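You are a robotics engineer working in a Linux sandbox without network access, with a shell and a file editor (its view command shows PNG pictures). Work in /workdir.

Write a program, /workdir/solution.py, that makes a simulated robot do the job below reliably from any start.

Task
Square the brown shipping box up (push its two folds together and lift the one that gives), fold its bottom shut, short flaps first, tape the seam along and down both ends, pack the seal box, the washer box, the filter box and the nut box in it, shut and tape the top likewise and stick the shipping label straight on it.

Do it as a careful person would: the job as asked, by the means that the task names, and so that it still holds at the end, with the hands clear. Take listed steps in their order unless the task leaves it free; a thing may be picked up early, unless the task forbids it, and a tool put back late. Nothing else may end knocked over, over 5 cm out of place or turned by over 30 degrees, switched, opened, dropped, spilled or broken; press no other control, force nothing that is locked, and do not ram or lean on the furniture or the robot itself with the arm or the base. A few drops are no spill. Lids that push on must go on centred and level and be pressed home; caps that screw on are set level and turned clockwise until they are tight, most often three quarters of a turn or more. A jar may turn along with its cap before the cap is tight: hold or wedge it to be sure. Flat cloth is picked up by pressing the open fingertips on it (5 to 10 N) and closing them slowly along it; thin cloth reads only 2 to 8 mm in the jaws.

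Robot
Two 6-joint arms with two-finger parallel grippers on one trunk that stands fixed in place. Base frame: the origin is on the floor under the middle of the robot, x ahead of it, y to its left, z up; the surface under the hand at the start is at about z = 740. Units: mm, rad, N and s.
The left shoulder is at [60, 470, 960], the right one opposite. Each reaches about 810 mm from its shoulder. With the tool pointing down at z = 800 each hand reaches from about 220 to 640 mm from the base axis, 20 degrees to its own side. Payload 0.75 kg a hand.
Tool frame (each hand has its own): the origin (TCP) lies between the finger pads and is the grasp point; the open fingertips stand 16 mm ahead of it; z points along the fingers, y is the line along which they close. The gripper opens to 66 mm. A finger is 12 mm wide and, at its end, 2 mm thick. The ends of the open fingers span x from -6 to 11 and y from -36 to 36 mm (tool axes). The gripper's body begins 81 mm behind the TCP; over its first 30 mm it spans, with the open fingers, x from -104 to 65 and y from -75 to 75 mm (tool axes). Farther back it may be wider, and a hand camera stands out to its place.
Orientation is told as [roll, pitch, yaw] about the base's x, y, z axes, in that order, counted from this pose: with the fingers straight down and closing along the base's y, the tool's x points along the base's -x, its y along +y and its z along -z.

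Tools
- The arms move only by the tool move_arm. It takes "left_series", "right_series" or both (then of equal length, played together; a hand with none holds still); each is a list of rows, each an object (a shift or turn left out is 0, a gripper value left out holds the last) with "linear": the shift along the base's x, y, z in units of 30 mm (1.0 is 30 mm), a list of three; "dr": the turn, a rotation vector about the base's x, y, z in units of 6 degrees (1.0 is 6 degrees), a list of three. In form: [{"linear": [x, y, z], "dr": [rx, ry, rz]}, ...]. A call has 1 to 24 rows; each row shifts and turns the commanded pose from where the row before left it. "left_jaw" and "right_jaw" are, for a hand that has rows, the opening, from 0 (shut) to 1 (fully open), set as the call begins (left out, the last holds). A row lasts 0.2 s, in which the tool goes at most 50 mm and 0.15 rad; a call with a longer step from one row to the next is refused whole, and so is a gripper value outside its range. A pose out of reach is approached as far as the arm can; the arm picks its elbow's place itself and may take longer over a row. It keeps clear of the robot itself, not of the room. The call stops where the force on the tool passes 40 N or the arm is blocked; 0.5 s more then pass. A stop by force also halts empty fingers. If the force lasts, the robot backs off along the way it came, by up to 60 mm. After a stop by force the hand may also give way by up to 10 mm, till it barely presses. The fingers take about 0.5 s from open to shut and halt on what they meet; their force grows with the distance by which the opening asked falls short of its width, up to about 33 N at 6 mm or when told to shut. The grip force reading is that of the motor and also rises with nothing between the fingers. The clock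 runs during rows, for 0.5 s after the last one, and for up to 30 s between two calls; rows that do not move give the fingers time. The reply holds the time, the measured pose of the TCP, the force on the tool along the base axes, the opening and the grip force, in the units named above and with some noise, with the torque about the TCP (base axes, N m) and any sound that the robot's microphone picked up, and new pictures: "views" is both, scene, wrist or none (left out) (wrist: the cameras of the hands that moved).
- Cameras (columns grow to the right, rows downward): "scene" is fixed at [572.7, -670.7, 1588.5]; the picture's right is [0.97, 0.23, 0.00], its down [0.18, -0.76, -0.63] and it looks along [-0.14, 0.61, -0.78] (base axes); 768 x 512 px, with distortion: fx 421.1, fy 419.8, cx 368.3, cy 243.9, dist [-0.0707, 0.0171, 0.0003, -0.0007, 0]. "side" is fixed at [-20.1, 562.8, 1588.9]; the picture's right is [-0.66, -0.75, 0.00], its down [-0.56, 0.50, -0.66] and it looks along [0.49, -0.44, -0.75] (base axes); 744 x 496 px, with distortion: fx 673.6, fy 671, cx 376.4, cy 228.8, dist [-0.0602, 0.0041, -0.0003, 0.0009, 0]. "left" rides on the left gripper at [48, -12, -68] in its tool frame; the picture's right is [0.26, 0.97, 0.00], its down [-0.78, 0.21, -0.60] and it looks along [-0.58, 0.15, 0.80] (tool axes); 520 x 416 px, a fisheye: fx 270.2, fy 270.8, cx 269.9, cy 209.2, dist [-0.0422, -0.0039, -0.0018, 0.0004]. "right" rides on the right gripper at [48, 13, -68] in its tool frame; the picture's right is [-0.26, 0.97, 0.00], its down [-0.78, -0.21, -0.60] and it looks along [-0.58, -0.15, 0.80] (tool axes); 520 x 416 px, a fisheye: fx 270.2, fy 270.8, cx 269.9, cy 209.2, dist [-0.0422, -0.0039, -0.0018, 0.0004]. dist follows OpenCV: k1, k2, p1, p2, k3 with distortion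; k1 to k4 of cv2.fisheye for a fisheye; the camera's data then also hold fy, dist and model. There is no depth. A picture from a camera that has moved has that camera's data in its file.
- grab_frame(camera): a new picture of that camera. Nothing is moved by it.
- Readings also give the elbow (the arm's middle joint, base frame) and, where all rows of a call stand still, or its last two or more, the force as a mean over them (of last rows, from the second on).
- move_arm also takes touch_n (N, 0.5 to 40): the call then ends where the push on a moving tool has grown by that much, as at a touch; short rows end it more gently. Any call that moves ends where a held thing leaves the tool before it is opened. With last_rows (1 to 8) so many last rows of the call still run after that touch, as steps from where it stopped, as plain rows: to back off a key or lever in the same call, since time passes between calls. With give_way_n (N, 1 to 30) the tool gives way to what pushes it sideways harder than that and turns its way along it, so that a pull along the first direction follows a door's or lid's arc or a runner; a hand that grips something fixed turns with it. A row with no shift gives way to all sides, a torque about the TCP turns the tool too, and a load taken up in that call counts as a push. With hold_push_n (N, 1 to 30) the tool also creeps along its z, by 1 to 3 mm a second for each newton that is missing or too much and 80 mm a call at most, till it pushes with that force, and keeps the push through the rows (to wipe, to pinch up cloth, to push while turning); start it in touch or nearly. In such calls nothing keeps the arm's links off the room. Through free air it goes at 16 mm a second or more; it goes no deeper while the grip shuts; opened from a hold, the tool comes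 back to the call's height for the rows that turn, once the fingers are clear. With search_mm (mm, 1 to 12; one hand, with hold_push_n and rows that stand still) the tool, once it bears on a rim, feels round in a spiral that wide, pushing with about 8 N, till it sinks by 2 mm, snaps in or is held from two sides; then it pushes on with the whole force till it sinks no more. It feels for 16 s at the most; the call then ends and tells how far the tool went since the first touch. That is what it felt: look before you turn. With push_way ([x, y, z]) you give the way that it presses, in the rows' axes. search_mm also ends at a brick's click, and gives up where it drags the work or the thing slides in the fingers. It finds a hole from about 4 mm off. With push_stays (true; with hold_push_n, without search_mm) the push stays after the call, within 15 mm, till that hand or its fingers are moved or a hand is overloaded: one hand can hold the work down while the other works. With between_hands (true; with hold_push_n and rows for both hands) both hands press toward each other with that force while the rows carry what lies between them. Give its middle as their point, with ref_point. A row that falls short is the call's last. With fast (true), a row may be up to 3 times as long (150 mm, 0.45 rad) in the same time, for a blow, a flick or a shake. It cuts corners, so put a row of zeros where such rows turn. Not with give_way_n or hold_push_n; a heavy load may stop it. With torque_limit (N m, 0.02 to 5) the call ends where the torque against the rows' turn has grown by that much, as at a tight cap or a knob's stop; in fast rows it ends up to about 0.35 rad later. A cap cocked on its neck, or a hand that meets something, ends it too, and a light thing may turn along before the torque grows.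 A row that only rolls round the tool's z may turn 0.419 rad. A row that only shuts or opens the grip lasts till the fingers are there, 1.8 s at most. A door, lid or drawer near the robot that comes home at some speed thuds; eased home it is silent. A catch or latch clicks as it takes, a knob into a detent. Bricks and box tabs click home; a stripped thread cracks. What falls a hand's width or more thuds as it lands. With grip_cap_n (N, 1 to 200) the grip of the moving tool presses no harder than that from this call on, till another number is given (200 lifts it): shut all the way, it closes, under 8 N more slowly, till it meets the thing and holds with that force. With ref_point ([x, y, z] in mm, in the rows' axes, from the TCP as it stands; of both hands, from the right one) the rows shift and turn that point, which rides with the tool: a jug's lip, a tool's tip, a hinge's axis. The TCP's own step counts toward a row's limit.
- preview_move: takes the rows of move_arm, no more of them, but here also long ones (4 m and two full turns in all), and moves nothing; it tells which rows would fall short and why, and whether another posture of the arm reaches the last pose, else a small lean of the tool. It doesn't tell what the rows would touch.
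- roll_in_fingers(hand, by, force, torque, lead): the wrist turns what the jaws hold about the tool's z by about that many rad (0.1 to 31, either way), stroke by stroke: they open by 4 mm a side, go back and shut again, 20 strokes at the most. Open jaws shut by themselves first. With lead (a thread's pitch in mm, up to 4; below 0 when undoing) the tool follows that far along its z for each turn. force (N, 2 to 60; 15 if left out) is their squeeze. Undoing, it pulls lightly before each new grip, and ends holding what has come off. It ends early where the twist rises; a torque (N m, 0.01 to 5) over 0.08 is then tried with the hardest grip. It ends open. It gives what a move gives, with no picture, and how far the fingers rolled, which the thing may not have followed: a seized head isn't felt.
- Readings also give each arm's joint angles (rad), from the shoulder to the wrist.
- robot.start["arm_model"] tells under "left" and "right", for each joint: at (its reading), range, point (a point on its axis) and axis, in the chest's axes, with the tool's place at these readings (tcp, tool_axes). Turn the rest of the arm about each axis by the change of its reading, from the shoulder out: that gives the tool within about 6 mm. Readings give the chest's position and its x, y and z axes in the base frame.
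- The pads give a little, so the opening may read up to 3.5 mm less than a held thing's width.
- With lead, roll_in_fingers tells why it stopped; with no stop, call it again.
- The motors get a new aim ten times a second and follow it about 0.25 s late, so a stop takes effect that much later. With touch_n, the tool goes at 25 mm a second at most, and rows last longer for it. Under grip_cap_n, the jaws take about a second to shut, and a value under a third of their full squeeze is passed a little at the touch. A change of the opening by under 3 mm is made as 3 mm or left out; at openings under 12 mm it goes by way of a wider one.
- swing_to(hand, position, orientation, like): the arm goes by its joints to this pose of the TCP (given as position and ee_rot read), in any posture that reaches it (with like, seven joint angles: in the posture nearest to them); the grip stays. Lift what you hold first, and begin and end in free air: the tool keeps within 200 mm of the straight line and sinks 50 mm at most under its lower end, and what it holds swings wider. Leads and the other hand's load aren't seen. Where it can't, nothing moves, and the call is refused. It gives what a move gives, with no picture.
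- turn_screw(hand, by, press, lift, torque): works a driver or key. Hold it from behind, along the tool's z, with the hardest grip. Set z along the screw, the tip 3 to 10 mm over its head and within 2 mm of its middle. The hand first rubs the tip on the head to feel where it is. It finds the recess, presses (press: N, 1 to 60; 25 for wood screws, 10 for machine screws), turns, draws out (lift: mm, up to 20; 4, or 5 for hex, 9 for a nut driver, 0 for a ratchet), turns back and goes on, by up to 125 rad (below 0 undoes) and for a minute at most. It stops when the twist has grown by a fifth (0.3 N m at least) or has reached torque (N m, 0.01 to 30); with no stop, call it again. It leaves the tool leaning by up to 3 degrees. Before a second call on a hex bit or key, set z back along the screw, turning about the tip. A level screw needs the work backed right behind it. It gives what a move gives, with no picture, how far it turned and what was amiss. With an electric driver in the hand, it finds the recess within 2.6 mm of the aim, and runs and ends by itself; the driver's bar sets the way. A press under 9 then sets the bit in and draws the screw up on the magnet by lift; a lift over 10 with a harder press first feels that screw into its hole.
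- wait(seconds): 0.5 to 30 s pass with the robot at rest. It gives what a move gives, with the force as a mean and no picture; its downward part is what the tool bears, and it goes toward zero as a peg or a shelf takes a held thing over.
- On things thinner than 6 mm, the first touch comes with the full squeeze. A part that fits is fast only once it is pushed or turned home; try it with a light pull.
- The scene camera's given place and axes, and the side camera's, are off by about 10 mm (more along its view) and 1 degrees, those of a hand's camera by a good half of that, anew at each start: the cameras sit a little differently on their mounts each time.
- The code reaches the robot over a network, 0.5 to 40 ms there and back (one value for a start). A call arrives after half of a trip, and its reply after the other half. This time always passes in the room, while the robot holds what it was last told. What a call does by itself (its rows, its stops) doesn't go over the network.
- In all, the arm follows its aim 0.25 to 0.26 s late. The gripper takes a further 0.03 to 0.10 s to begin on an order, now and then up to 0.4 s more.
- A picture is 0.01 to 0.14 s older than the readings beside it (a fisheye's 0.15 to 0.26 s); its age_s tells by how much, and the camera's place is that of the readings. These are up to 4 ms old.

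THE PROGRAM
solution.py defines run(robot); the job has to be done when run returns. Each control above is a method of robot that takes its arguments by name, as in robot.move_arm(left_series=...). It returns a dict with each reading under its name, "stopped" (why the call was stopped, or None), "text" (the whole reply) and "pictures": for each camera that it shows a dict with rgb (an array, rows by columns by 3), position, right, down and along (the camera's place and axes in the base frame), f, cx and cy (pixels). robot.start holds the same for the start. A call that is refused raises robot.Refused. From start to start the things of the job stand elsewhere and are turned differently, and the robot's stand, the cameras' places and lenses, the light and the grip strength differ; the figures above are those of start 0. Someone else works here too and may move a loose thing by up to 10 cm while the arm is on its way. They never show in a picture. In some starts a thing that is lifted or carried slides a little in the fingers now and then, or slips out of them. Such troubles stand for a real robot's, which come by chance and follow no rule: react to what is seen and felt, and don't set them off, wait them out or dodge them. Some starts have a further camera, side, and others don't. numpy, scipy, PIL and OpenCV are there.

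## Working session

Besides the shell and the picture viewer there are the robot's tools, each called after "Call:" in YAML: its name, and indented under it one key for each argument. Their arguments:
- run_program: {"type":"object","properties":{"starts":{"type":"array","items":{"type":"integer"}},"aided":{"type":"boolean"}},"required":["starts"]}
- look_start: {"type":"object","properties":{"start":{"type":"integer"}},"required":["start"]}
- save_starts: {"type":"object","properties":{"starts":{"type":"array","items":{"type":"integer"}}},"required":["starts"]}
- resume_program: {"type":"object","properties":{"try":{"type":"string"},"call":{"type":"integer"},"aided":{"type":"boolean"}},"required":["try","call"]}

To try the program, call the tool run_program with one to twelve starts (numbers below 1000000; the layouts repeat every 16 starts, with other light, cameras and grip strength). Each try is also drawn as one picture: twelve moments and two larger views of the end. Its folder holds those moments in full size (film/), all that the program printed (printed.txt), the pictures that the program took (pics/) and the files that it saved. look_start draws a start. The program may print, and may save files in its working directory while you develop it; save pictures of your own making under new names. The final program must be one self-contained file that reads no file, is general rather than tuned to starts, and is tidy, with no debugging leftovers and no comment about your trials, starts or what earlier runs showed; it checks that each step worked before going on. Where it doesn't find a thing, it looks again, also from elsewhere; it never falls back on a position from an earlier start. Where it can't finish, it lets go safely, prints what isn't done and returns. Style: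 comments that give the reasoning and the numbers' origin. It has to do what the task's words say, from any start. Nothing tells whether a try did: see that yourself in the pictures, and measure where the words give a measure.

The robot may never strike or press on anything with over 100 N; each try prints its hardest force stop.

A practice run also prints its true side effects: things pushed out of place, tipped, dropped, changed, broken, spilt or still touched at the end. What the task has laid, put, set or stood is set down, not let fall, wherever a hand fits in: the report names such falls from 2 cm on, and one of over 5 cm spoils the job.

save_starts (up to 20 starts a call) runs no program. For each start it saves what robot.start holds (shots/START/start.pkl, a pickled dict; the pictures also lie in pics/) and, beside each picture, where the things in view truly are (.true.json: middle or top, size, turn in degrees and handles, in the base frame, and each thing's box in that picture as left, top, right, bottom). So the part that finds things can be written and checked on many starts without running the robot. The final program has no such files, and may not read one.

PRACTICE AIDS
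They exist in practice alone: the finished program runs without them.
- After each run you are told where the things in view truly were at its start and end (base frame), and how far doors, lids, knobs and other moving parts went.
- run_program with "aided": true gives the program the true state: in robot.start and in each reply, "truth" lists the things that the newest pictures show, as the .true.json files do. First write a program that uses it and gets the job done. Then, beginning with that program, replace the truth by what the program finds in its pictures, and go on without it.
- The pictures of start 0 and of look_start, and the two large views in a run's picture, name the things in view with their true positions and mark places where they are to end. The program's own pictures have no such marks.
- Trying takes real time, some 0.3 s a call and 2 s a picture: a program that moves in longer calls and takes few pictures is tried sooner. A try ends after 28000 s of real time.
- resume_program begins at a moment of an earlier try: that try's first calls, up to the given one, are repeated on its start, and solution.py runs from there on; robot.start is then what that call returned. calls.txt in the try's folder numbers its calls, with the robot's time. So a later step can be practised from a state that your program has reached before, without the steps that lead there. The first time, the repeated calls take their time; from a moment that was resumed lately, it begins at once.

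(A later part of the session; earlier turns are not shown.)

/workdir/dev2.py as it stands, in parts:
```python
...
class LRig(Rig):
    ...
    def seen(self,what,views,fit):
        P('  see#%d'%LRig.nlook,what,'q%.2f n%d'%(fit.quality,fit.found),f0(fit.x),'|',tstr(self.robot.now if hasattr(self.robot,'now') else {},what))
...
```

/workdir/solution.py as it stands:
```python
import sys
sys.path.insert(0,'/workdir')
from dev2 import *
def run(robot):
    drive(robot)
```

```bash
cd /workdir; ./brief
```

```text
084_start17: survey@1 square_box@30 stand_up@153 fold1@181 S D N F tape1@290 turn_over@409 open_wide@452 pack@474
      see#33 the washer box q0.40 n66 [473 402 787 -15] | [465 403 766] y-15.0 t0
      see#34 the washer box q0.24 n77 [472 400 786 -13] | [465 403 766] y-15.0 t0
      see#35 the washer box q0.46 n51 [472 403 787 -15] | [465 403 766] y-15.0 t0
      SHORT ('sight', 38) ['left hand out of reach, approached as fa:row 6 (row 6: joint 5 at its end (1 is at the shoulder); sho']
      see#36 the washer box q0.18 n47 [473 399 786 -13] | [465 403 766] y-15.0 t0
      TROUBLE the washer box was not found
  
    in box sea [15 -32 -80] y90 t5
084_start18: survey@1 square_box@30
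      SHORT ('open_up', 171) ['left hand out of reach, approached as fa:row 9 (row 9: the arm is stretched; short by 11.0 mm and 0.0']
      SHORT ('clamp_flap', 96) ['left hand out of reach, approached as fa:row 1 (row 1: the arm is stretched; short by 27.0 mm and 0.0']
      SHORT ('clamp_flap', 98) ['left hand out of reach, approached as fa:row 1 (row 1: the arm is stretched; short by 47.0 mm and 0.1']
      SHORT ('press_down', 86) ['left hand out of reach, approached as fa:row 1 (row 1: the arm is stretched; short by 47.0 mm and 0.1']
      SHORT ('clamp_flap', 100) ['left hand out of reach, approached as fa:row 1 (row 1: joint 2 at its end (1 is at the shoulder); sho']
      SHORT ('clamp_flap', 102) ['left hand out of reach, approached as fa:row 1 (row 1: joint 2 at its end (1 is at the shoulder); sho']
      SHORT ('press_down', 86) ['left hand out of reach, approached as fa:row 1 (row 1: joint 2 at its end (1 is at the shoulder); sho']
      SHORT ('release_flap', 114) ['left hand out of reach, approached as fa:row 1 (row 1: the arm is stretched; short by 19.0 mm and 0.0']
      SHORT ('clamp_flap', 96) ['left hand out of reach, approached as fa:row 1 (row 1: the arm is stretched; short by 31.0 mm and 0.0']
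      SHORT ('clamp_flap', 98) ['left hand out of reach, approached as fa:row 1 (row 1: joint 2 at its end (1 is at the shoulder); sho']
      SHORT ('press_down', 86) ['left hand out of reach, approached as fa:row 1 (row 1: joint 2 at its end (1 is at the shoulder); sho']
      SHORT ('clamp_flap', 100) ['left hand out of reach, approached as fa:row 1 (row 1: joint 2 at its end (1 is at the shoulder); sho']
      SHORT ('clamp_flap', 102) ['left hand out of reach, approached as fa:row 1 (row 1: joint 2 at its end (1 is at the shoulder); sho']
      SHORT ('press_down', 86) ['left hand out of reach, approached as fa:row 1 (row 1: joint 2 at its end (1 is at the shoulder); sho']
      SHORT ('release_flap', 114) ['left hand out of reach, approached as fa:row 1 (row 1: joint 2 at its end (1 is at the shoulder); sho']
      SHORT ('clamp_flap', 96) ['left hand out of reach, approached as fa:row 1 (row 1: joint 2 at its end (1 is at the shoulder); sho']
      SHORT ('clamp_flap', 98) ['left hand out of reach, approached as fa:row 1 (row 1: joint 2 at its end (1 is at the shoulder); sho']
      SHORT ('press_down', 86) ['left hand out of reach, approached as fa:row 1 (row 1: joint 2 at its end (1 is at the shoulder); sho']
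      SHORT ('clamp_flap', 100) ['left hand out of reach, approached as fa:row 1 (row 1: joint 2 at its end (1 is at the shoulder); sho']
      SHORT ('clamp_flap', 102) ['left hand out of reach, approached as fa:row 1 (row 1: joint 2 at its end (1 is at the shoulder); sho']
      SHORT ('press_down', 86) ['left hand out of reach, approached as fa:row 1 (row 1: joint 2 at its end (1 is at the shoulder); sho']
      SHORT ('release_flap', 114) ['left hand out of reach, approached as fa:row 1 (row 1: joint 2 at its end (1 is at the shoulder); sho']
      SHORT ('withdraw', 44) ['left hand out of reach, approached as fa:row 2 (row 2: joint 2 at its end (1 is at the shoulder); sho']
      SHORT ('withdraw', 45) ['left hand out of reach, approached as fa:row 2 (row 2: joint 2 at its end (1 is at the shoulder); sho']
      SHORT ('see_corner', 159) ['left hand out of reach, approached as fa:row 1 (row 1: the arm is stretched; short by 10.0 mm and 0.0']
      SHORT ('clamp_flap', 96) ['left hand out of reach, approached as fa:row 1 (row 1: joint 2 at its end (1 is at the shoulder); sho']
      SHORT ('clamp_flap', 98) ['left hand out of reach, approached as fa:row 1 (row 1: joint 2 at its end (1 is at the shoulder); sho']
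      SHORT ('press_down', 86) ['left hand out of reach, approached as fa:row 1 (row 1: joint 2 at its end (1 is at the shoulder); sho']
      SHORT ('clamp_flap', 100) ['left hand out of reach, approached as fa:row 1 (row 1: joint 2 at its end (1 is at the shoulder); sho']
      SHORT ('clamp_flap', 102) ['left hand out of reach, approached as fa:row 1 (row 1: joint 2 at its end (1 is at the shoulder); sho']
      SHORT ('press_down', 86) ['left hand out of reach, approached as fa:row 1 (row 1: joint 2 at its end (1 is at the shoulder); sho']
      SHORT ('release_flap', 114) ['left hand out of reach, approached as fa:row 1 (row 1: joint 2 at its end (1 is at the shoulder); sho']
      SHORT ('clamp_flap', 96) ['left hand out of reach, approached as fa:row 1 (row 1: joint 2 at its end (1 is at the shoulder); sho']
      see#18 the lying box left q0.69 n36 [348 -125 740 59 33] | [346 -125 742] y-31.0 t0 c32
      SHORT ('clamp_flap', 98) ['left hand out of reach, approached as fa:row 1 (row 1: joint 2 at its end (1 is at the shoulder); sho']
      SHORT ('press_down', 86) ['left hand out of reach, approached as fa:row 1 (row 1: joint 2 at its end (1 is at the shoulder); sho']
      SHORT ('clamp_flap', 100) ['left hand out of reach, approached as fa:row 1 (row 1: joint 2 at its end (1 is at the shoulder); sho']
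      SHORT ('clamp_flap', 102) ['left hand out of reach, approached as fa:row 1 (row 1: joint 2 at its end (1 is at the shoulder); sho']
      SHORT ('press_down', 86) ['left hand out of reach, approached as fa:row 1 (row 1: joint 2 at its end (1 is at the shoulder); sho']
      SHORT ('release_flap', 114) ['left hand out of reach, approached as fa:row 1 (row 1: joint 2 at its end (1 is at the shoulder); sho']
      SHORT ('clamp_flap', 96) ['left hand out of reach, approached as fa:row 1 (row 1: joint 2 at its end (1 is at the shoulder); sho']
      SHORT ('clamp_flap', 98) ['left hand out of reach, approached as fa:row 1 (row 1: joint 2 at its end (1 is at the shoulder); sho']
      SHORT ('press_down', 86) ['left hand out of reach, approached as fa:row 1 (row 1: joint 2 at its end (1 is at the shoulder); sho']
      SHORT ('clamp_flap', 100) ['left hand out of reach, approached as fa:row 1 (row 1: joint 2 at its end (1 is at the shoulder); sho']
      SHORT ('clamp_flap', 102) ['left hand out of reach, approached as fa:row 1 (row 1: joint 2 at its end (1 is at the shoulder); sho']
      SHORT ('press_down', 86) ['left hand out of reach, approached as fa:row 1 (row 1: joint 2 at its end (1 is at the shoulder); sho']
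      SHORT ('release_flap', 114) ['left hand out of reach, approached as fa:row 1 (row 1: joint 2 at its end (1 is at the shoulder); sho']
      SHORT ('see_corner', 159) ['left hand out of reach, approached as fa:row 2 (row 2: joint 2 at its end (1 is at the shoulder); sho']
      SHORT ('clamp_flap', 96) ['left hand out of reach, approached as fa:row 1 (row 1: joint 2 at its end (1 is at the shoulder); sho']
      see#22 the lying box left q0.47 n19 [323 -95 740 59 36] | [321 -95 742] y-31.0 t0 c36
      SHORT ('clamp_flap', 98) ['left hand out of reach, approached as fa:row 1 (row 1: joint 2 at its end (1 is at the shoulder); sho']
      SHORT ('press_down', 86) ['left hand out of reach, approached as fa:row 1 (row 1: joint 2 at its end (1 is at the shoulder); sho']
      SHORT ('clamp_flap', 100) ['left hand out of reach, approached as fa:row 1 (row 1: joint 2 at its end (1 is at the shoulder); sho']
      SHORT ('clamp_flap', 102) ['left hand out of reach, approached as fa:row 1 (row 1: joint 2 at its end (1 is at the shoulder); sho']
      SHORT ('press_down', 86) ['left hand out of reach, approached as fa:row 1 (row 1: joint 2 at its end (1 is at the shoulder); sho']
      SHORT ('release_flap', 114) ['left hand out of reach, approached as fa:row 1 (row 1: joint 2 at its end (1 is at the shoulder); sho']
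      SHORT ('clamp_flap', 96) ['left hand out of reach, approached as fa:row 1 (row 1: joint 2 at its end (1 is at the shoulder); sho']
      see#23 the lying box left q0.49 n22 [322 -96 740 59 36] | [321 -95 742] y-31.0 t0 c36
      SHORT ('clamp_flap', 98) ['left hand out of reach, approached as fa:row 1 (row 1: joint 2 at its end (1 is at the shoulder); sho']
      SHORT ('press_down', 86) ['left hand out of reach, approached as fa:row 1 (row 1: joint 2 at its end (1 is at the shoulder); sho']
      SHORT ('clamp_flap', 100) ['left hand out of reach, approached as fa:row 1 (row 1: joint 2 at its end (1 is at the shoulder); sho']
      SHORT ('clamp_flap', 102) ['left hand out of reach, approached as fa:row 1 (row 1: joint 2 at its end (1 is at the shoulder); sho']
      SHORT ('press_down', 86) ['left hand out of reach, approached as fa:row 1 (row 1: joint 2 at its end (1 is at the shoulder); sho']
      SHORT ('release_flap', 114) ['left hand out of reach, approached as fa:row 1 (row 1: joint 2 at its end (1 is at the shoulder); sho']
      SHORT ('clamp_flap', 96) ['left hand out of reach, approached as fa:row 1 (row 1: joint 2 at its end (1 is at the shoulder); sho']
      see#24 the lying box left q0.45 n21 [323 -96 740 59 36] | [321 -95 742] y-31.0 t0 c36
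      SHORT ('withdraw', 44) ['left hand out of reach, approached as fa:row 1 (row 1: joint 2 at its end (1 is at the shoulder); sho']
      SHORT ('withdraw', 45) ['left hand out of reach, approached as fa:row 2 (row 2: joint 2 at its end (1 is at the shoulder); sho']
      SHORT ('see_corner', 159) ['left hand out of reach, approached as fa:row 2 (row 2: joint 2, 5 at its end (1 is at the shoulder); ']
      SHORT ('clamp_flap', 96) ['left hand out of reach, approached as fa:row 1 (row 1: joint 2 at its end (1 is at the shoulder); sho']
      see#26 the lying box left q0.57 n21 [322 -96 740 59 36] | [321 -95 742] y-31.0 t0 c36
      SHORT ('clamp_flap', 98) ['left hand out of reach, approached as fa:row 1 (row 1: joint 2 at its end (1 is at the shoulder); sho']
      SHORT ('press_down', 86) ['left hand out of reach, approached as fa:row 1 (row 1: joint 2 at its end (1 is at the shoulder); sho']
      SHORT ('clamp_flap', 100) ['left hand out of reach, approached as fa:row 1 (row 1: joint 2 at its end (1 is at the shoulder); sho']
      SHORT ('clamp_flap', 102) ['left hand out of reach, approached as fa:row 1 (row 1: joint 2 at its end (1 is at the shoulder); sho']
      SHORT ('press_down', 86) ['left hand out of reach, approached as fa:row 1 (row 1: joint 2 at its end (1 is at the shoulder); sho']
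      SHORT ('release_flap', 114) ['left hand out of reach, approached as fa:row 1 (row 1: joint 2 at its end (1 is at the shoulder); sho']
      SHORT ('clamp_flap', 96) ['left hand out of reach, approached as fa:row 1 (row 1: joint 2 at its end (1 is at the shoulder); sho']
      see#27 the lying box left q0.55 n22 [322 -96 740 59 36] | [321 -95 742] y-31.0 t0 c36
      SHORT ('clamp_flap', 98) ['left hand out of reach, approached as fa:row 1 (row 1: joint 2 at its end (1 is at the shoulder); sho']
      SHORT ('press_down', 86) ['left hand out of reach, approached as fa:row 1 (row 1: joint 2 at its end (1 is at the shoulder); sho']
      SHORT ('clamp_flap', 100) ['left hand out of reach, approached as fa:row 1 (row 1: joint 2 at its end (1 is at the shoulder); sho']
      SHORT ('clamp_flap', 102) ['left hand out of reach, approached as fa:row 1 (row 1: joint 2 at its end (1 is at the shoulder); sho']
      SHORT ('press_down', 86) ['left hand out of reach, approached as fa:row 1 (row 1: joint 2 at its end (1 is at the shoulder); sho']
      STOP ('swing_wall', 120) stopped in row 24 (right hand): the arm was blocked (hand on something {'right': '[20 32 82 37 84 -41]'}
      SHORT ('withdraw', 44) ['left hand out of reach, approached as fa:row 1 (row 1: joint 2 at its end (1 is at the shoulder); sho']
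      SHORT ('withdraw', 45) ['left hand out of reach, approached as fa:row 3 (row 3: the arm is stretched; short by 25.0 mm and 0.0']
      SHORT ('see_corner', 159) ['left hand out of reach, approached as fa:row 1 (row 1: joint 2, 5 at its end (1 is at the shoulder); ']
      TROUBLE the box could not be squared up
  
084_start19: survey@1 square_box@30 stand_up@198 fold1@224 S N F tape1@318 turn_over@440 open_wide@480 pack@505
      SHORT ('place_item', 66) ['left hand out of reach, approached as fa:row 1 (row 1: the arm is stretched; short by 14.0 mm and 0.0']
      SHORT ('place_item', 67) ['left hand out of reach, approached as fa:row 2 (row 2: the arm is stretched; short by 9.0 mm and 0.01']
      HEARD heard: thud
      SHORT ('place_item', 70) ['left hand out of reach, approached as fa:row 1 (row 1: the arm is stretched; short by 20.0 mm and 0.0']
      SHORT ('see_box', 166) ['left hand out of reach, approached as fa:row 1 (row 1: the arm is stretched; short by 18.0 mm and 0.0']
      see#35 the washer box q0.22 n8 [568 339 786 104] | [592 334 766] y159.0 t0
      see#36 the washer box q0.38 n67 [590 327 787 158] | [592 334 766] y159.0 t0
      see#37 the washer box q0.21 n8 [566 343 786 111] | [592 334 766] y159.0 t0
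      SHORT ('sight', 38) ['left hand out of reach, approached as fa:row 6 (row 6: joint 5 at its end (1 is at the shoulder); sho']
      see#38 the washer box q0.29 n69 [591 328 786 159] | [592 334 766] y159.0 t0
      TROUBLE the washer box was not found
  
    in box sea [-64 -1 -78] y90 t0
084_start20: survey@1 square_box@30 stand_up@159 fold1@188 D S N F tape1@299 turn_over@422 open_wide@464 pack@486
      see#34 the washer box q0.49 n27 [564 346 787 152] | [579 336 766] y145.0 t0
      see#35 the washer box q0.26 n75 [576 337 787 145] | [579 336 766] y145.0 t0
      see#36 the washer box q0.38 n17 [549 336 786 101] | [579 336 766] y145.0 t0
      SHORT ('sight', 38) ['left hand out of reach, approached as fa:row 6 (row 6: joint 5 at its end (1 is at the shoulder); sho']
      see#37 the washer box q0.20 n47 [577 338 787 146] | [579 336 766] y145.0 t0
      TROUBLE the washer box was not found
  
    in box sea [19 -33 -80] y89 t5
084_start22: survey@1 square_box@30 stand_up@215 fold1@246 D S N F tape1@361
      SHORT ('roll', 104) ['right hand out of reach, approached as f:row 3 (row 3: the arm is stretched; short by 13.0 mm and 0.0']
      tape -########## ##### #####
      SHORT ('roll', 104) ['right hand out of reach, approached as f:row 2 (row 2: the arm is stretched; short by 7.0 mm and 0.01']
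   turn_over@606 open_wide@649 pack@670
      see#46 the washer box q0.67 n53 [539 461 787 -179] | [544 452 766] y180.0 t0
      see#47 the washer box q0.53 n57 [542 462 786 -180] | [544 452 766] y180.0 t0
   fold2@840 D S N F tape2@965 stick_label@1090 end@1198
    in box sea [16 -26 -80] y91 t4 was [-2 41 -77] y1 t0 fil [-45 -35 -80] y95 t0 nut [-5 -29 -44] y92 t1 shi [5 -29 1] y92 t0
084_start25: survey@1 square_box@31 stand_up@161 fold1@188 S N F tape1@282
      tape ########--# ##### #####
   turn_over@536 open_wide@579 pack@601
      see#41 the washer box q0.45 n18 [627 299 786 143] | [663 298 766] y-160.0 t0
      see#42 the washer box q0.38 n15 [637 290 786 152] | [663 298 766] y-160.0 t0
      see#43 the washer box q0.52 n23 [627 305 786 132] | [663 298 766] y-160.0 t0
      SHORT ('sight', 38) ['left hand out of reach, approached as fa:row 6 (row 6: joint 5 at its end (1 is at the shoulder); sho']
      see#44 the washer box q0.44 n23 [627 300 786 143] | [663 298 766] y-160.0 t0
      TROUBLE the washer box was not found
  
    in box sea [18 -31 -80] y91 t5
```

```bash
cd /workdir && python3 - <<'E'
s=open('brief').read()
s=s.replace("if bad and l[:60]!=last:","key=re.sub(r'see#\\d+|q[\\d.]+.*|, \\d+\\).*','',l)[:40]\n            if bad: seen[key]=seen.get(key,0)+1\n            if bad and (seen[key]<=1 and len(seen)<9 or 'TROUBLE' in l or l.startswith('tape')):").replace("last=None","last=None; seen={}")
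s=s.replace("l.strip()[:int(os.environ.get('W',150))]","l.strip().replace(' hand out of reach, approached as fa','').replace(' hand out of reach, approached as f','').replace('stopped in row','row')[:int(os.environ.get('W',130))]")
open('brief','w').write(s)
E
sed -n '/=== square/,$p' runs/084_start18/log.txt | grep -v SHORT | head -14 | cut -c1-170; echo; sed -n '/=== turn_over/,$p' runs/084_start19/log.txt | grep -v "^s 0\|SHORT" | head -24 | cut -c1-190; echo; sed -n '/=== square/,/=== stand/p' runs/084_start19/log.txt | cut -c1-150;  sed -n '/=== square/,/=== stand/p' runs/084_start22/log.txt | cut -c1-150
```

```text
=== square_box t30 n28
  see#8 the lying box q0.93 n189 [432 -61 740 -3 2] | [431 -61 742] y-94.0 t0 c2 
flat [432.2 -61.1 740.0 -3.4 2.0] [472.0 -23.6 740.0 -3.0 2.0]
  see#9 the lying box q0.94 n212 [476 -21 740 -2 2] | [474 -22 742] y-92.0 t0 c2 
flat [475.6 -21.3 740.0 -2.0 2.3] [475.6 -21.3 740.0 -2.0 2.3]
  see#10 the lying box left q0.83 n44 [474 -23 741 -2 2] | [474 -22 742] y-92.0 t0 c2 
  rest [-120.5 -23.1 3.3]
  see#11 the lying box right q0.90 n113 [483 -22 740 -4 2] | [482 -23 742] y-94.0 t0 c2 
  in [-77.4 -256.7 2.6]
lifted 100 left 0.1 l e[3 -6 10] F[2 2 5] r e[0 11 9] F[-9 -3 9] [488 -3 743] y-86.0 t1 c96 
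  see#12 the lying box q0.81 n173 [347 -126 740 59 32] | [346 -125 742] y-31.0 t0 c32 
  see#13 the lying box left q0.81 n35 [348 -125 740 59 32] | [346 -125 742] y-31.0 t0 c32 
  rest [63.6 108.1 5.5]
  see#14 the lying box left q0.76 n31 [347 -125 739 59 32] | [346 -125 742] y-31.0 t0 c32 

=== turn_over t440 n304
s 1.00 [9.0 38.4 -7.2] [-1.2 -6.2 -10.5] roll 180 ctr [123 -84 -73] F [-8 -2 2] [-1 -7 4]
  see#29 the box q0.88 n159 [92 25 -1 0 -0 -1 88 1 1 1 2] | [448 -114 792] y146.0 t90 c87 fb=90
   top [487.0 -54.8 844.9] -34.3
=== open_wide t480 n325
splayed l e[-3 -5 11] F[2 -4 6] r e[2 -1 -0] F[3 3 6] [445 -122 792] y148.0 t90 c87 bb=90 fb=90 bt=-93 ft=-94
  see#30 the box q0.87 n213 [2 -5 -1 0 -0 0 87 1 -0 -50 -50] | [448 -120 792] y147.0 t90 c87 fb=90 bt=-52 ft=-52
   top [486.0 -60.3 844.0] -34.1
=== pack t505 n343
  see#31 the seal box q1.00 n78 [625 420 782 161] | [622 430 764] y164.0 t0
  see#32 the seal box q1.00 n71 [628 422 780 163] | [622 430 764] y164.0 t0
holds 55.8
in l e[0 0 0] F[-2 2 1] r e[5 -4 -1] F[1 0 -0] [448 -120 792] y147.0 t90 c87 bb=90 fb=90 rb=90 bt=-52 ft=-52
   HEARD heard: thud
  see#33 the box q0.87 n211 [-3 1 -1 0 0 -0 87 -1 -0 -50 -50] | [446 -118 792] y147.0 t90 c87 rb=90 bt=-52 ft=-52
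   top [483.7 -58.1 843.4] -34.1
area 1491.1
   in box sea [-64 -1 -78] y90 t0
  see#35 the washer box q0.22 n8 [568 339 786 104] | [592 334 766] y159.0 t0
  see#36 the washer box q0.38 n67 [590 327 787 158] | [592 334 766] y159.0 t0
  see#37 the washer box q0.21 n8 [566 343 786 111] | [592 334 766] y159.0 t0
  see#38 the washer box q0.29 n69 [591 328 786 159] | [592 334 766] y159.0 t0
TROUBLE the washer box was not found

=== square_box t30 n28
  see#8 the lying box q0.93 n264 [446 45 740 -21 2] | [445 50 742] y-110.0 t0 c2 
flat [445.6 44.9 740.0 -20.6 2.2] [472.0 56.6 740.0 -3.0 2.2]
  see#9 the lying box q0.96 n199 [478 58 740 -6 2] | [478 64 742] y-95.0 t0 c2 
flat [477.7 57.8 740.0 -6.0 2.5] [477.7 57.8 740.0 -3.0 2.5]
  see#10 the lying box q0.95 n168 [480 60 740 -3 2] | [479 66 742] y-92.0 t0 c2 
flat [479.8 60.1 740.0 -3.1 2.1] [478.0 60.1 740.0 -3.0 2.1]
  see#11 the lying box left q0.82 n49 [481 60 740 -3 2] | [479 66 742] y-92.0 t0 c2 
  rest [-120.5 -21.3 1.7]
  see#12 the lying box left q0.81 n50 [492 56 740 -5 2] | [491 64 742] y-94.0 t0 c2 
  rest [-118.4 -24.2 3.2]
  see#13 the lying box right q0.84 n102 [499 54 740 -6 2] | [498 61 742] y-96.0 t0 c2 
  in [-76.1 -256.6 2.1]
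lifted 100 left 3.1 l e[8 -5 11] F[0 2 8] r e[4 -1 -7] F[-5 -6 -0] [501 77 742] y-90.0 t0 c96 rb=2
  see#14 the lying box q0.85 n104 [504 71 740 -1 46] | [501 77 742] y-90.0 t0 c46 
deep l e[8 -4 11] F[1 2 8] r e[5 -5 -2] F[-10 -15 6] [502 79 742] y-89.0 t0 c135 
  see#15 the lying box q0.84 n74 [505 75 740 0 94] | [503 81 742] y-88.0 t0 c93 
  see#16 the lying box q0.77 n95 [506 75 740 1 94] | [503 81 742] y-88.0 t0 c93 
=== stand_up t198 n143
=== square_box t30 n28
  see#8 the lying box q0.98 n282 [424 228 740 -17 2] | [422 221 742] y-107.0 t0 c2 
flat [424.2 227.6 740.0 -16.5 2.2] [472.0 162.9 740.0 -3.0 2.2]
  see#9 the lying box q0.96 n212 [473 159 740 -3 2] | [471 153 742] y-94.0 t0 c2 
flat [473.4 159.1 740.0 -2.9 2.2] [473.4 162.9 740.0 -2.9 2.2]
  see#10 the lying box left q0.86 n49 [475 161 740 -3 2] | [471 153 742] y-94.0 t0 c2 
  rest [-121.7 -21.6 2.3]
  see#11 the lying box right q0.86 n108 [484 157 740 -4 2] | [481 151 742] y-95.0 t0 c2 
  in [-73.3 -256.7 2.2]
lifted 20 left 0.1 l e[-1 -5 6] F[-7 4 14] r e[-3 1 -4] F[-1 1 -5] [481 152 742] y-95.0 t0 c2 
  see#12 the lying box q0.96 n265 [484 159 740 -4 2] | [481 152 742] y-95.0 t0 c2 
  see#13 the lying box q0.96 n265 [484 159 740 -4 2] | [481 152 742] y-95.0 t0 c2 
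flat [484.4 159.4 740.0 -4.5 2.1] [478.0 162.9 740.0 -3.0 2.1]
  see#14 the lying box left q0.79 n45 [485 161 740 -4 2] | [481 152 742] y-95.0 t0 c2 
  rest [-118.2 -20.9 3.0]
  see#15 the lying box right q0.87 n104 [490 159 740 -5 2] | [487 153 742] y-96.0 t0 c2 lb=-2
  in [-75.0 -257.9 1.9]
lifted 100 left 3.1 l e[8 -2 10] F[-2 4 12] r e[4 -1 -8] F[-6 -8 0] [492 160 742] y-93.0 t0 c99 
  see#16 the lying box q0.74 n84 [496 167 740 -3 48] | [492 160 742] y-93.0 t0 c48 
deep l e[9 -2 10] F[-1 2 10] r e[8 -3 1] F[3 0 8] [492 161 742] y-93.0 t0 c135 
  see#17 the lying box q0.74 n85 [498 168 740 -3 93] | [493 161 742] y-93.0 t0 c93 
  see#18 the lying box q0.80 n175 [497 169 740 -2 93] | [493 161 742] y-93.0 t0 c93 
=== stand_up t215 n157
```

```bash
cd /workdir && ls && wc -l src/* && cat build && cat solution.py
```

```text
__pycache__
brief
build
built.py
ck
dev.py
dev2.py
exp1.py
exp2.py
exp3.py
exp4.py
exp5.py
last
old
pics
py
runs
shots
show.py
show4.py
solution.py
src
stack.py
start0
states
tmp
tools.py
      0 src/__pycache__
     46 src/boxwork.py
    176 src/closing.py
    154 src/geo.py
     35 src/goods.py
      7 src/head.txt
    127 src/labelling.py
     37 src/main.py
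    200 src/motion.py
    106 src/packing.py
    171 src/seeing.py
     79 src/shapes.py
    238 src/squaring.py
    210 src/taping.py
    108 src/turning.py
    261 src/vision.py
   1955 totalwc: src/__pycache__: Is a directory
```

```bash
cd /workdir && cat src/head.txt src/geo.py src/vision.py
```

```text
"""Squares up, shuts, tapes, packs and labels a shipping box with two soft arms and their hand cameras."""
from contextlib import suppress

import cv2
import numpy as np
from scipy.optimize import least_squares
from scipy.spatial.transform import Rotation
import numpy as np
import cv2
from scipy.spatial.transform import Rotation

X, Y, Z = np.eye(3)
TOOL_DOWN = np.diag([-1.0, 1.0, -1.0])


def vec(*values):
    return np.array(values, float)


def unit(v):
    v = np.asarray(v, float)
    return v / np.linalg.norm(v)


def turn(axis, degrees):
    return Rotation.from_rotvec(unit(axis) * np.radians(degrees)).as_matrix()


def rotvec(R):
    return Rotation.from_matrix(R).as_rotvec()


def from_rotvec(v):
    return Rotation.from_rotvec(v).as_matrix()


def tool_axes(z, y):
    """Tool orientation whose fingers point along z and close as nearly along y as they can."""
    z = unit(z)
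    y = unit(np.asarray(y, float) - z * (np.asarray(y, float) @ z))
    return np.column_stack([np.cross(y, z), y, z])


def heading(azimuth, dip=0.0):
    """Unit vector at an azimuth from x and a dip below the horizontal, in degrees."""
    a, d = np.radians(azimuth), np.radians(dip)
    return vec(np.cos(a) * np.cos(d), np.sin(a) * np.cos(d), -np.sin(d))


class Pose:
    def __init__(self, p=(0, 0, 0), R=None):
        self.p = np.array(p, float)
        self.R = np.eye(3) if R is None else np.array(R, float)

    def __matmul__(self, other):
        if isinstance(other, Pose):
            return Pose(self.R @ other.p + self.p, self.R @ other.R)
        return np.asarray(other, float) @ self.R.T + self.p

    def inv(self):
        return Pose(-self.R.T @ self.p, self.R.T)

    def shifted(self, d):
        return Pose(self.p + d, self.R)

    def turned(self, R, about):
        return Pose(about + R @ (self.p - about), R @ self.R)

    def towards(self, other, s):
        return Pose(self.p + s * (other.p - self.p), from_rotvec(s * rotvec(other.R @ self.R.T)) @ self.R)


class Camera:
    def __init__(self, pic):
        self.rgb = pic.get('rgb')
        R = np.column_stack([pic['right'], pic['down'], pic['along']]).astype(float)
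        self.pose = Pose(pic['position'], Rotation.from_matrix(R).as_matrix())
        self.f = vec(pic['f'], pic.get('fy', pic['f']))
        self.c = vec(pic['cx'], pic['cy'])
        self.k = np.array(pic.get('dist', [0] * 5), float)
        self.fisheye = pic.get('model') == 'fisheye'

    def project(self, points, pose=None):
        pose = pose or self.pose
        q = (np.asarray(points, float) - pose.p) @ pose.R
        k = self.k
        if self.fisheye:
            r = np.hypot(q[..., 0], q[..., 1]) + 1e-9
            t = np.minimum(np.arctan2(r, q[..., 2]), 1.6)
            t2 = t * t
            d = q[..., :2] * (t * (1 + t2 * (k[0] + t2 * (k[1] + t2 * (k[2] + t2 * k[3])))) / r)[..., None]
        else:
            n = np.clip(q[..., :2] / np.maximum(q[..., 2:], 1e-3), -1.6, 1.6)
            x, y = n[..., 0], n[..., 1]
            r2 = x * x + y * y
            g = 1 + r2 * (k[0] + r2 * (k[1] + r2 * k[4]))
            d = np.stack([x * g + 2 * k[2] * x * y + k[3] * (r2 + 2 * x * x),
                          y * g + k[2] * (r2 + 2 * y * y) + 2 * k[3] * x * y], -1)
        return d * self.f + self.c

    def rays(self, pixels, pose=None):
        px = np.asarray(pixels, float).reshape(-1, 1, 2)
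        K = np.array([[self.f[0], 0, self.c[0]], [0, self.f[1], self.c[1]], [0, 0, 1]])
        n = (cv2.fisheye.undistortPoints(px, K, self.k[:4]) if self.fisheye
             else cv2.undistortPoints(px, K, self.k)).reshape(-1, 2)
        d = np.column_stack([n, np.ones(len(n))]) @ (pose or self.pose).R.T
        return d / np.linalg.norm(d, axis=1, keepdims=True)

    def on_level(self, pixels, z):
        d = self.rays(pixels)
        return self.pose.p + d * ((z - self.pose.p[2]) / d[:, 2])[:, None]

    def resample(self, points):
        uv = self.project(points).astype(np.float32)
        return cv2.remap(self.rgb, uv[..., 0], uv[..., 1], cv2.INTER_LINEAR)


UPPER_ARM, ELBOW_KINK, FOREARM, HAND = 305.94, np.arctan2(60, 300), 300.0, 199.7
SHOULDER = {'left': vec(60, 470, 960), 'right': vec(60, -470, 960)}
SIDE = {'left': 1.0, 'right': -1.0}


def joints_for(hand, pose, bent=1):
    """The six joint angles of a pose (elbow up, wrist bent down for 1, up for -1), and the reach to spare."""
    w = pose.p - HAND * pose.R[:, 2] - SHOULDER[hand]
    az = np.arctan2(w[1], w[0])
    r, d = np.hypot(w[0], w[1]), np.linalg.norm(w)
    bend = np.arccos(np.clip((d * d - UPPER_ARM ** 2 - FOREARM ** 2) / (2 * UPPER_ARM * FOREARM), -1, 1))
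    upper = np.arctan2(r, w[2]) - np.arctan2(FOREARM * np.sin(bend), UPPER_ARM + FOREARM * np.cos(bend))
    M = (from_rotvec(Z * az) @ from_rotvec(Y * (upper + bend))).T @ pose.R
    s = -SIDE[hand]
    q = vec(s * az, upper - ELBOW_KINK, bend + ELBOW_KINK, s * np.arctan2(bent * M[1, 2], bent * M[0, 2]),
            bent * np.arccos(np.clip(M[2, 2], -1, 1)), s * np.arctan2(bent * M[2, 1], -bent * M[2, 0]))
    return q, UPPER_ARM + FOREARM - d


def wrap(a):
    return (a + np.pi) % (2 * np.pi) - np.pi


def forward(hand, q):
    """Tool pose of six joint angles, with the joints' axes and a point on each."""
    s = -SIDE[hand]
    R1 = from_rotvec(Z * s * q[0])
    elbow = SHOULDER[hand] + R1 @ from_rotvec(Y * (q[1] + ELBOW_KINK)) @ (Z * UPPER_ARM)
    R3 = R1 @ from_rotvec(Y * (q[1] + q[2]))
    wrist = elbow + R3[:, 2] * FOREARM
    R4 = R3 @ from_rotvec(Z * s * q[3])
    R = R4 @ from_rotvec(Y * q[4]) @ from_rotvec(Z * s * q[5])
    axes = np.array([Z * s, R1[:, 1], R1[:, 1], R3[:, 2] * s, R4[:, 1], R[:, 2] * s])
    points = np.array([SHOULDER[hand], SHOULDER[hand], elbow, wrist, wrist, wrist])
    return Pose(wrist + HAND * R[:, 2], R), axes, points


def jacobian(hand, q):
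    """Columns: the TCP's shift (m) and turn (rad) for each joint."""
    pose, axes, points = forward(hand, q)
    return np.vstack([np.cross(axes, pose.p - points).T / 1000, axes.T])


JOINT_LOW, JOINT_HIGH = vec(-3.05, -1.815, 0.035, -3.05, -1.83, -3.05), vec(3.05, 1.222, 3.107, 3.05, 2.2, 3.05)
from geo import *

CORNERS = np.array([(x, y, z) for x in (-1, 1) for y in (-1, 1) for z in (-1, 1)], float)


def ramp(value, low, high):
    return np.clip((value - low) / (high - low), 0, 1)


def sample(image, uv):
    uv = uv.astype(np.float32)
    return cv2.remap(image, uv[..., 0], uv[..., 1], cv2.INTER_LINEAR)


class View(Camera):
    """A picture with the colour measures that tell the things apart."""

    def __init__(self, pic, slack, cast=(0.0, 0.0)):
        super().__init__(pic)
        self.pic = pic
        self.slack = np.repeat([slack[0], np.radians(slack[1])], 3)
        self.image = cv2.GaussianBlur(self.rgb.astype(np.float32), (0, 0), 0.8)
        r, g, b = np.moveaxis(np.log(self.image + 6), -1, 0)
        self.red, self.blue = r - g - cast[0], b - g - cast[1]
        self.light = self.image.max(-1)
        self.known = np.maximum(ramp(self.light, 40, 75), ramp(np.abs(r - b), 0.15, 0.3) * ramp(self.light, 12, 25))

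    def showing(self, rgb, slack):
        return View(dict(self.pic, rgb=rgb), slack)

    def cardboard(self):
        return ramp(self.red - self.blue, 0.18, 0.32) * ramp(self.red, -0.02, 0.06) * ramp(self.red, 0.75, 0.55)

    def warm(self):
        """The orange tape and the gun's red."""
        return ramp(self.red - self.blue, 0.68, 0.85)

    def coloured(self, hue):
        """Strong colour of a hue, which is given as the logarithms of red and of blue over green."""
        along = (self.red * hue[0] + self.blue * hue[1]) / (hue @ hue)
        across = np.abs(self.red * hue[1] - self.blue * hue[0]) / (hue @ hue)
        return ramp(along, 0.5, 0.7) * ramp(across / np.maximum(along, 0.1), 0.5, 0.35)

    def white(self):
        return ramp(np.abs(self.red - 0.03), 0.16, 0.1) * ramp(np.abs(self.blue), 0.28, 0.2) * ramp(self.light, 90, 135)

    def table(self):
        return ramp(self.red, -0.05, -0.1) * ramp(self.blue, 0.1, 0.03) * self.known


class Slabs:
    """Cuboids, for any number of hypotheses at once: middles (n, k, 3), axes (n, k, 3, 3), half sizes (k, 3)."""

    def __init__(self, p, R, half):
        self.p, self.R, self.half = p, R, np.asarray(half, float)

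    def moved(self, p, R):
        return Slabs(p[:, None] + np.einsum('nij,nkj->nki', R, self.p), R[:, None] @ self.R, self.half)

    def points(self, index, local):
        return self.p[:, index] + np.einsum('nmij,mj->nmi', self.R[:, index], local)

    def cast(self, eye, rays):
        """Distance along each ray to the first cuboid, and the normal of the face met."""
        o = np.einsum('kij,ki->kj', self.R[0], eye - self.p[0])[:, None]
        d = rays @ self.R[0] + 1e-9
        a, b = (-self.half[:, None] - o) / d, (self.half[:, None] - o) / d
        enter = np.minimum(a, b)
        t = enter.max(-1)
        t[(t > np.maximum(a, b).min(-1)) | (t < 0)] = 1e6
        k, n = t.argmin(0), np.arange(len(rays))
        return t[k, n], self.R[0][k, :, enter[k, n].argmax(-1)]

    def outline(self, eye, spacing, margin):
        """Points of the edges that show from `eye`: cuboid, place in it, outward direction, and whether the edge
        stands against the background."""
        index, local, along = [], [], []
        for k, half in enumerate(self.half):
            o = (eye - self.p[0, k]) @ self.R[0, k]
            for i, j, l in ((0, 1, 2), (1, 2, 0), (2, 0, 1)):
                n = int(2 * half[i] / spacing)
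                for a, b in ((1, 1), (1, -1), (-1, 1), (-1, -1)):
                    if n and (a * o[j] > half[j]) != (b * o[l] > half[l]):
                        q = np.empty((n, 3))
                        q[:, i], q[:, j], q[:, l] = (2 * np.arange(n) + 1 - n) / n * half[i], a * half[j], b * half[l]
                        index += [k] * n
                        local.append(q)
                        along += [self.R[0, k, :, i]] * n
        index, local = np.array(index), np.vstack(local)
        ray = self.points(index, local)[0] - eye
        far = np.linalg.norm(ray, axis=1)
        ray /= far[:, None]
        out = np.cross(ray, along)
        out *= (np.sign((out * (eye - self.p[0, index])).sum(1)) / (np.linalg.norm(out, axis=1) + 1e-9))[:, None]
        near, inner = self.cast(eye, ray - out * (0.3 / far)[:, None])
        beyond, outer = self.cast(eye, ray + out * np.maximum(margin, 4.0 / far)[:, None])
        rim = beyond > 1e5
        step = (beyond > far + 12) | (np.abs((inner * outer).sum(1)) < 0.8)
        keep = (near > far - 3) & (beyond > far - 12) & (rim | step)
        return index[keep], local[keep], out[keep], rim[keep]


class Wire(Slabs):
    """Edges of one rigid thing given point by point: places, directions along the edge, and directions out of it."""

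    def __init__(self, p, R, local, along, out):
        self.p, self.R, self.local, self.along, self.out = p[:, None], R[:, None], local, along, out

    def outline(self, eye, spacing, margin):
        index = np.zeros(len(self.local), int)
        out = np.cross(self.points(index, self.local)[0] - eye, self.along @ self.R[0, 0].T)
        out *= (np.sign((out * (self.out @ self.R[0, 0].T)).sum(1)) / np.linalg.norm(out, axis=1))[:, None]
        return index, self.local, out, index == 0


def strokes(lines, spacing):
    """Points, directions and outward directions of (start, end, outward) lines, as Wire takes them."""
    rows = []
    for start, end, out in lines:
        start, end = vec(*start), vec(*end)
        n = max(1, int(np.linalg.norm(end - start) / spacing))
        rows += [(start + (end - start) * (i + 0.5) / n, unit(end - start), out) for i in range(n)]
    return np.array(rows, float).transpose(1, 0, 2)


def find_edges(view, paint, uv, normal, rim, reach):
    """Along each normal, the offset of the likeliest edge and how far to trust it."""
    steps = np.arange(-reach - 4, reach + 5)
    line = uv[:, None] + steps[:, None] * normal[:, None]
    colour, inside, known = sample(view.image, line), sample(paint, line), sample(view.known, line)
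    change = np.linalg.norm(colour[:, 2:] - colour[:, :-2], axis=-1) / (np.linalg.norm(colour[:, 1:-1], axis=-1) + 30)
    before = np.maximum(inside[:, :-8], inside[:, 2:-6])
    after, seen = np.minimum(inside[:, 8:], inside[:, 6:-2]), np.maximum(known[:, 8:], known[:, 6:-2])
    gate = np.where(rim[:, None], before * (1 - after) * seen, 0.5 * inside[:, :-8] * inside[:, 8:])
    peak = (change[:, 3:-3] >= change[:, 2:-4]) & (change[:, 3:-3] >= change[:, 4:-2])
    trust = gate * ramp(change[:, 3:-3], 0.03, 0.12) * peak
    best = (trust * np.exp(-(steps[4:-4] / reach) ** 2)).argmax(1)
    n = np.arange(len(uv))
    a, b, c = (change[n, best + k] for k in (2, 3, 4))
    return best - reach + np.clip(0.5 * (a - c) / (a - 2 * b + c - 1e-9), -0.5, 0.5), trust[n, best], known[:, reach + 4]


def corrected(pose, error):
    return Pose(pose.p + error[:3], from_rotvec(error[3:]) @ pose.R)


class Fit:
    """Fits a shape's edges to pictures by damped least squares. The cameras' places are let go as well, within
    their slack. `spread` says how far each value may lie from `guess`; 0 holds it."""

    def __init__(self, views, paints, shape, guess, spread, start=None, reaches=(16, 10, 6, 4, 3), spacing=10.0):
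        guess, spread = np.array(guess, float), np.array(spread, float)
        free = np.flatnonzero(spread)
        self.x = np.array(guess if start is None else start, float)
        self.errors = np.zeros((len(views), 6))
        prior = np.concatenate([spread[free]] + [view.slack for view in views]) ** -2.0
        for reach in reaches:
            for _ in range(2):
                J, r, w, self.support = self._linearise(views, paints, shape, free, reach, spacing)
                off = np.r_[(self.x - guess)[free], self.errors.ravel()]
                step = np.zeros(len(prior))
                for scale in (0.6, 0.35, 0.2):
                    # Neighbouring points err together, so each counts as if it were good to 2 pixels only.
                    weight = w / 4 / (1 + ((r - J @ step) / max(0.8, scale * reach)) ** 2) ** 2
                    H = J.T @ (J * weight[:, None]) + np.diag(prior)
                    step = np.linalg.solve(H, J.T @ (weight * r) - prior * off)
                self.x[free] += step[:len(free)]
                self.errors += step[len(free):].reshape(-1, 6)
        self.information = H
        self.found = sum(good for good, _ in self.support)
        self.quality = self.found / (sum(expected for _, expected in self.support) + 5)
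        self.doubt = np.zeros(len(guess))
        self.doubt[free] = np.sqrt(np.diag(np.linalg.inv(H)))[:len(free)]
        self.poses = [corrected(view.pose, e) for view, e in zip(views, self.errors)]

    def _linearise(self, views, paints, shape, free, reach, spacing):
        trials = np.tile(self.x, (len(free) + 1, 1))
        trials[np.arange(1, len(trials)), free] += 0.01
        body = shape(trials)
        rows, offsets, weights, support = [], [], [], []
        self.marks = []  # dev
        for v, (view, paint) in enumerate(zip(views, paints)):
            pose = corrected(view.pose, self.errors[v])
            index, local, out, rim = body.outline(pose.p, spacing, 2 / view.f[0])
            points = body.points(index, local)
            uv = view.project(points[0], pose)
            slope = np.stack([view.project(points[0] + 0.01 * axis, pose) - uv for axis in np.eye(3)], -1) * 100
            tangent = np.einsum('mij,mj->mi', slope, np.cross(out, points[0] - pose.p))
            normal = tangent[:, ::-1] * [1, -1] / (np.linalg.norm(tangent, axis=1, keepdims=True) + 1e-9)
            pull = np.einsum('mi,mij->mj', normal, slope)
            sign = np.sign((pull * out).sum(1))[:, None]
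            normal, pull = normal * sign, pull * sign
            offset, trust, known = find_edges(view, paint, uv, normal, rim, reach)
            J = np.zeros((len(uv), len(free) + 6 * len(views)))
            J[:, :len(free)] = np.einsum('nmi,mi->mn', points[1:] - points[0], pull) * 100
            J[:, len(free) + 6 * v:][:, :6] = np.hstack([-pull, np.cross(pull, points[0] - pose.p)])
            rows.append(J)
            offsets.append(offset)
            weights.append(trust)
            good = (trust > 0.2) & (np.abs(offset) < 2)
            support.append((int((good & rim).sum()), int((rim & (good | (known > 0.7))).sum())))
            self.marks.append((uv, rim, good, trust))  # dev
        return np.vstack(rows), np.concatenate(offsets), np.concatenate(weights), support


def likeliest(views, paints, shape, guess, span):
    """Coarse search within `span` of the guess for the values that put most of the shape on its own colour."""
    maps = [cv2.GaussianBlur(paint - (1 - paint) * view.known, (0, 0), 3) for view, paint in zip(views, paints)]
    half = shape(np.array([guess], float)).half
    index = np.repeat(np.arange(len(half)), 9)
    local = (np.vstack([CORNERS, np.zeros(3)]) * 0.85 * half[:, None]).reshape(-1, 3)
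    random = np.random.default_rng(0)
    trials = guess + random.uniform(-1, 1, (1200, len(guess))) * span
    for scatter in (0.15, 0.07, 0.03, 0.0):
        points = shape(trials).points(index, local)
        score = sum(sample(evidence, view.project(points)).mean(1) for view, evidence in zip(views, maps))
        best = trials[np.argsort(-score)[:12]]
        trials = np.vstack([best, np.repeat(best, 25, 0) + random.normal(0, scatter, (300, len(guess))) * span])
    return best[0]


def locate(views, paints, shape, guesses, spread, span, enough=0.85, spacing=10.0):
    """Fits the shape as it is expected and, while too few of its edges are found, where a search puts it."""
    fits = []
    for search in (False, True):
        for guess in guesses:
            start = likeliest(views, paints, shape, np.array(guess, float), np.array(span)) if search else guess
            fits.append(Fit(views, paints, shape, start, spread, spacing=spacing))
            if fits[-1].quality >= enough:
                return fits[-1]
    return max(fits, key=lambda fit: fit.quality * fit.found)


def best_match(view, centre, reach, half, patches, yaws):
    """Lays a level rectangle of half sizes `half` everywhere within `reach` of the centre and at all the yaws.
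    Each patch is a paint and the part of the rectangle that should have it, as a function of the place (-1 to 1).
    Returns the product of the shares found, and the pose, where it is highest."""
    pitch = 3.0
    x, y = np.meshgrid(*[np.arange(-reach - 80, reach + 80, pitch)] * 2)
    points = centre + np.stack([x, y, 0 * x], -1)
    maps = [sample(paint.astype(np.float32), view.project(points)) for paint, _ in patches]
    size = int(1.3 * np.hypot(*half) / pitch)
    kx, ky = np.meshgrid(*[pitch * np.arange(-size, size + 1)] * 2)
    best = (-1.0, None)
    for yaw in yaws:
        c, s = heading(yaw)[:2]
        parts = [part((c * kx + s * ky) / half[0], (c * ky - s * kx) / half[1]).astype(np.float32) for _, part in patches]
        score = np.prod([cv2.filter2D(paint, -1, part / part.sum()) for paint, part in zip(maps, parts)], 0)
        score[np.maximum(np.abs(x), np.abs(y)) > reach] = 0
        k = np.unravel_index(score.argmax(), score.shape)
        if score[k] > best[0]:
            best = (score[k], Pose(points[k], turn(Z, yaw)))
    return best


def inside(u, v):
    return np.maximum(np.abs(u), np.abs(v)) < 1


def border(u, v):
    return inside(u / 1.25, v / 1.25) & ~inside(u, v)
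```

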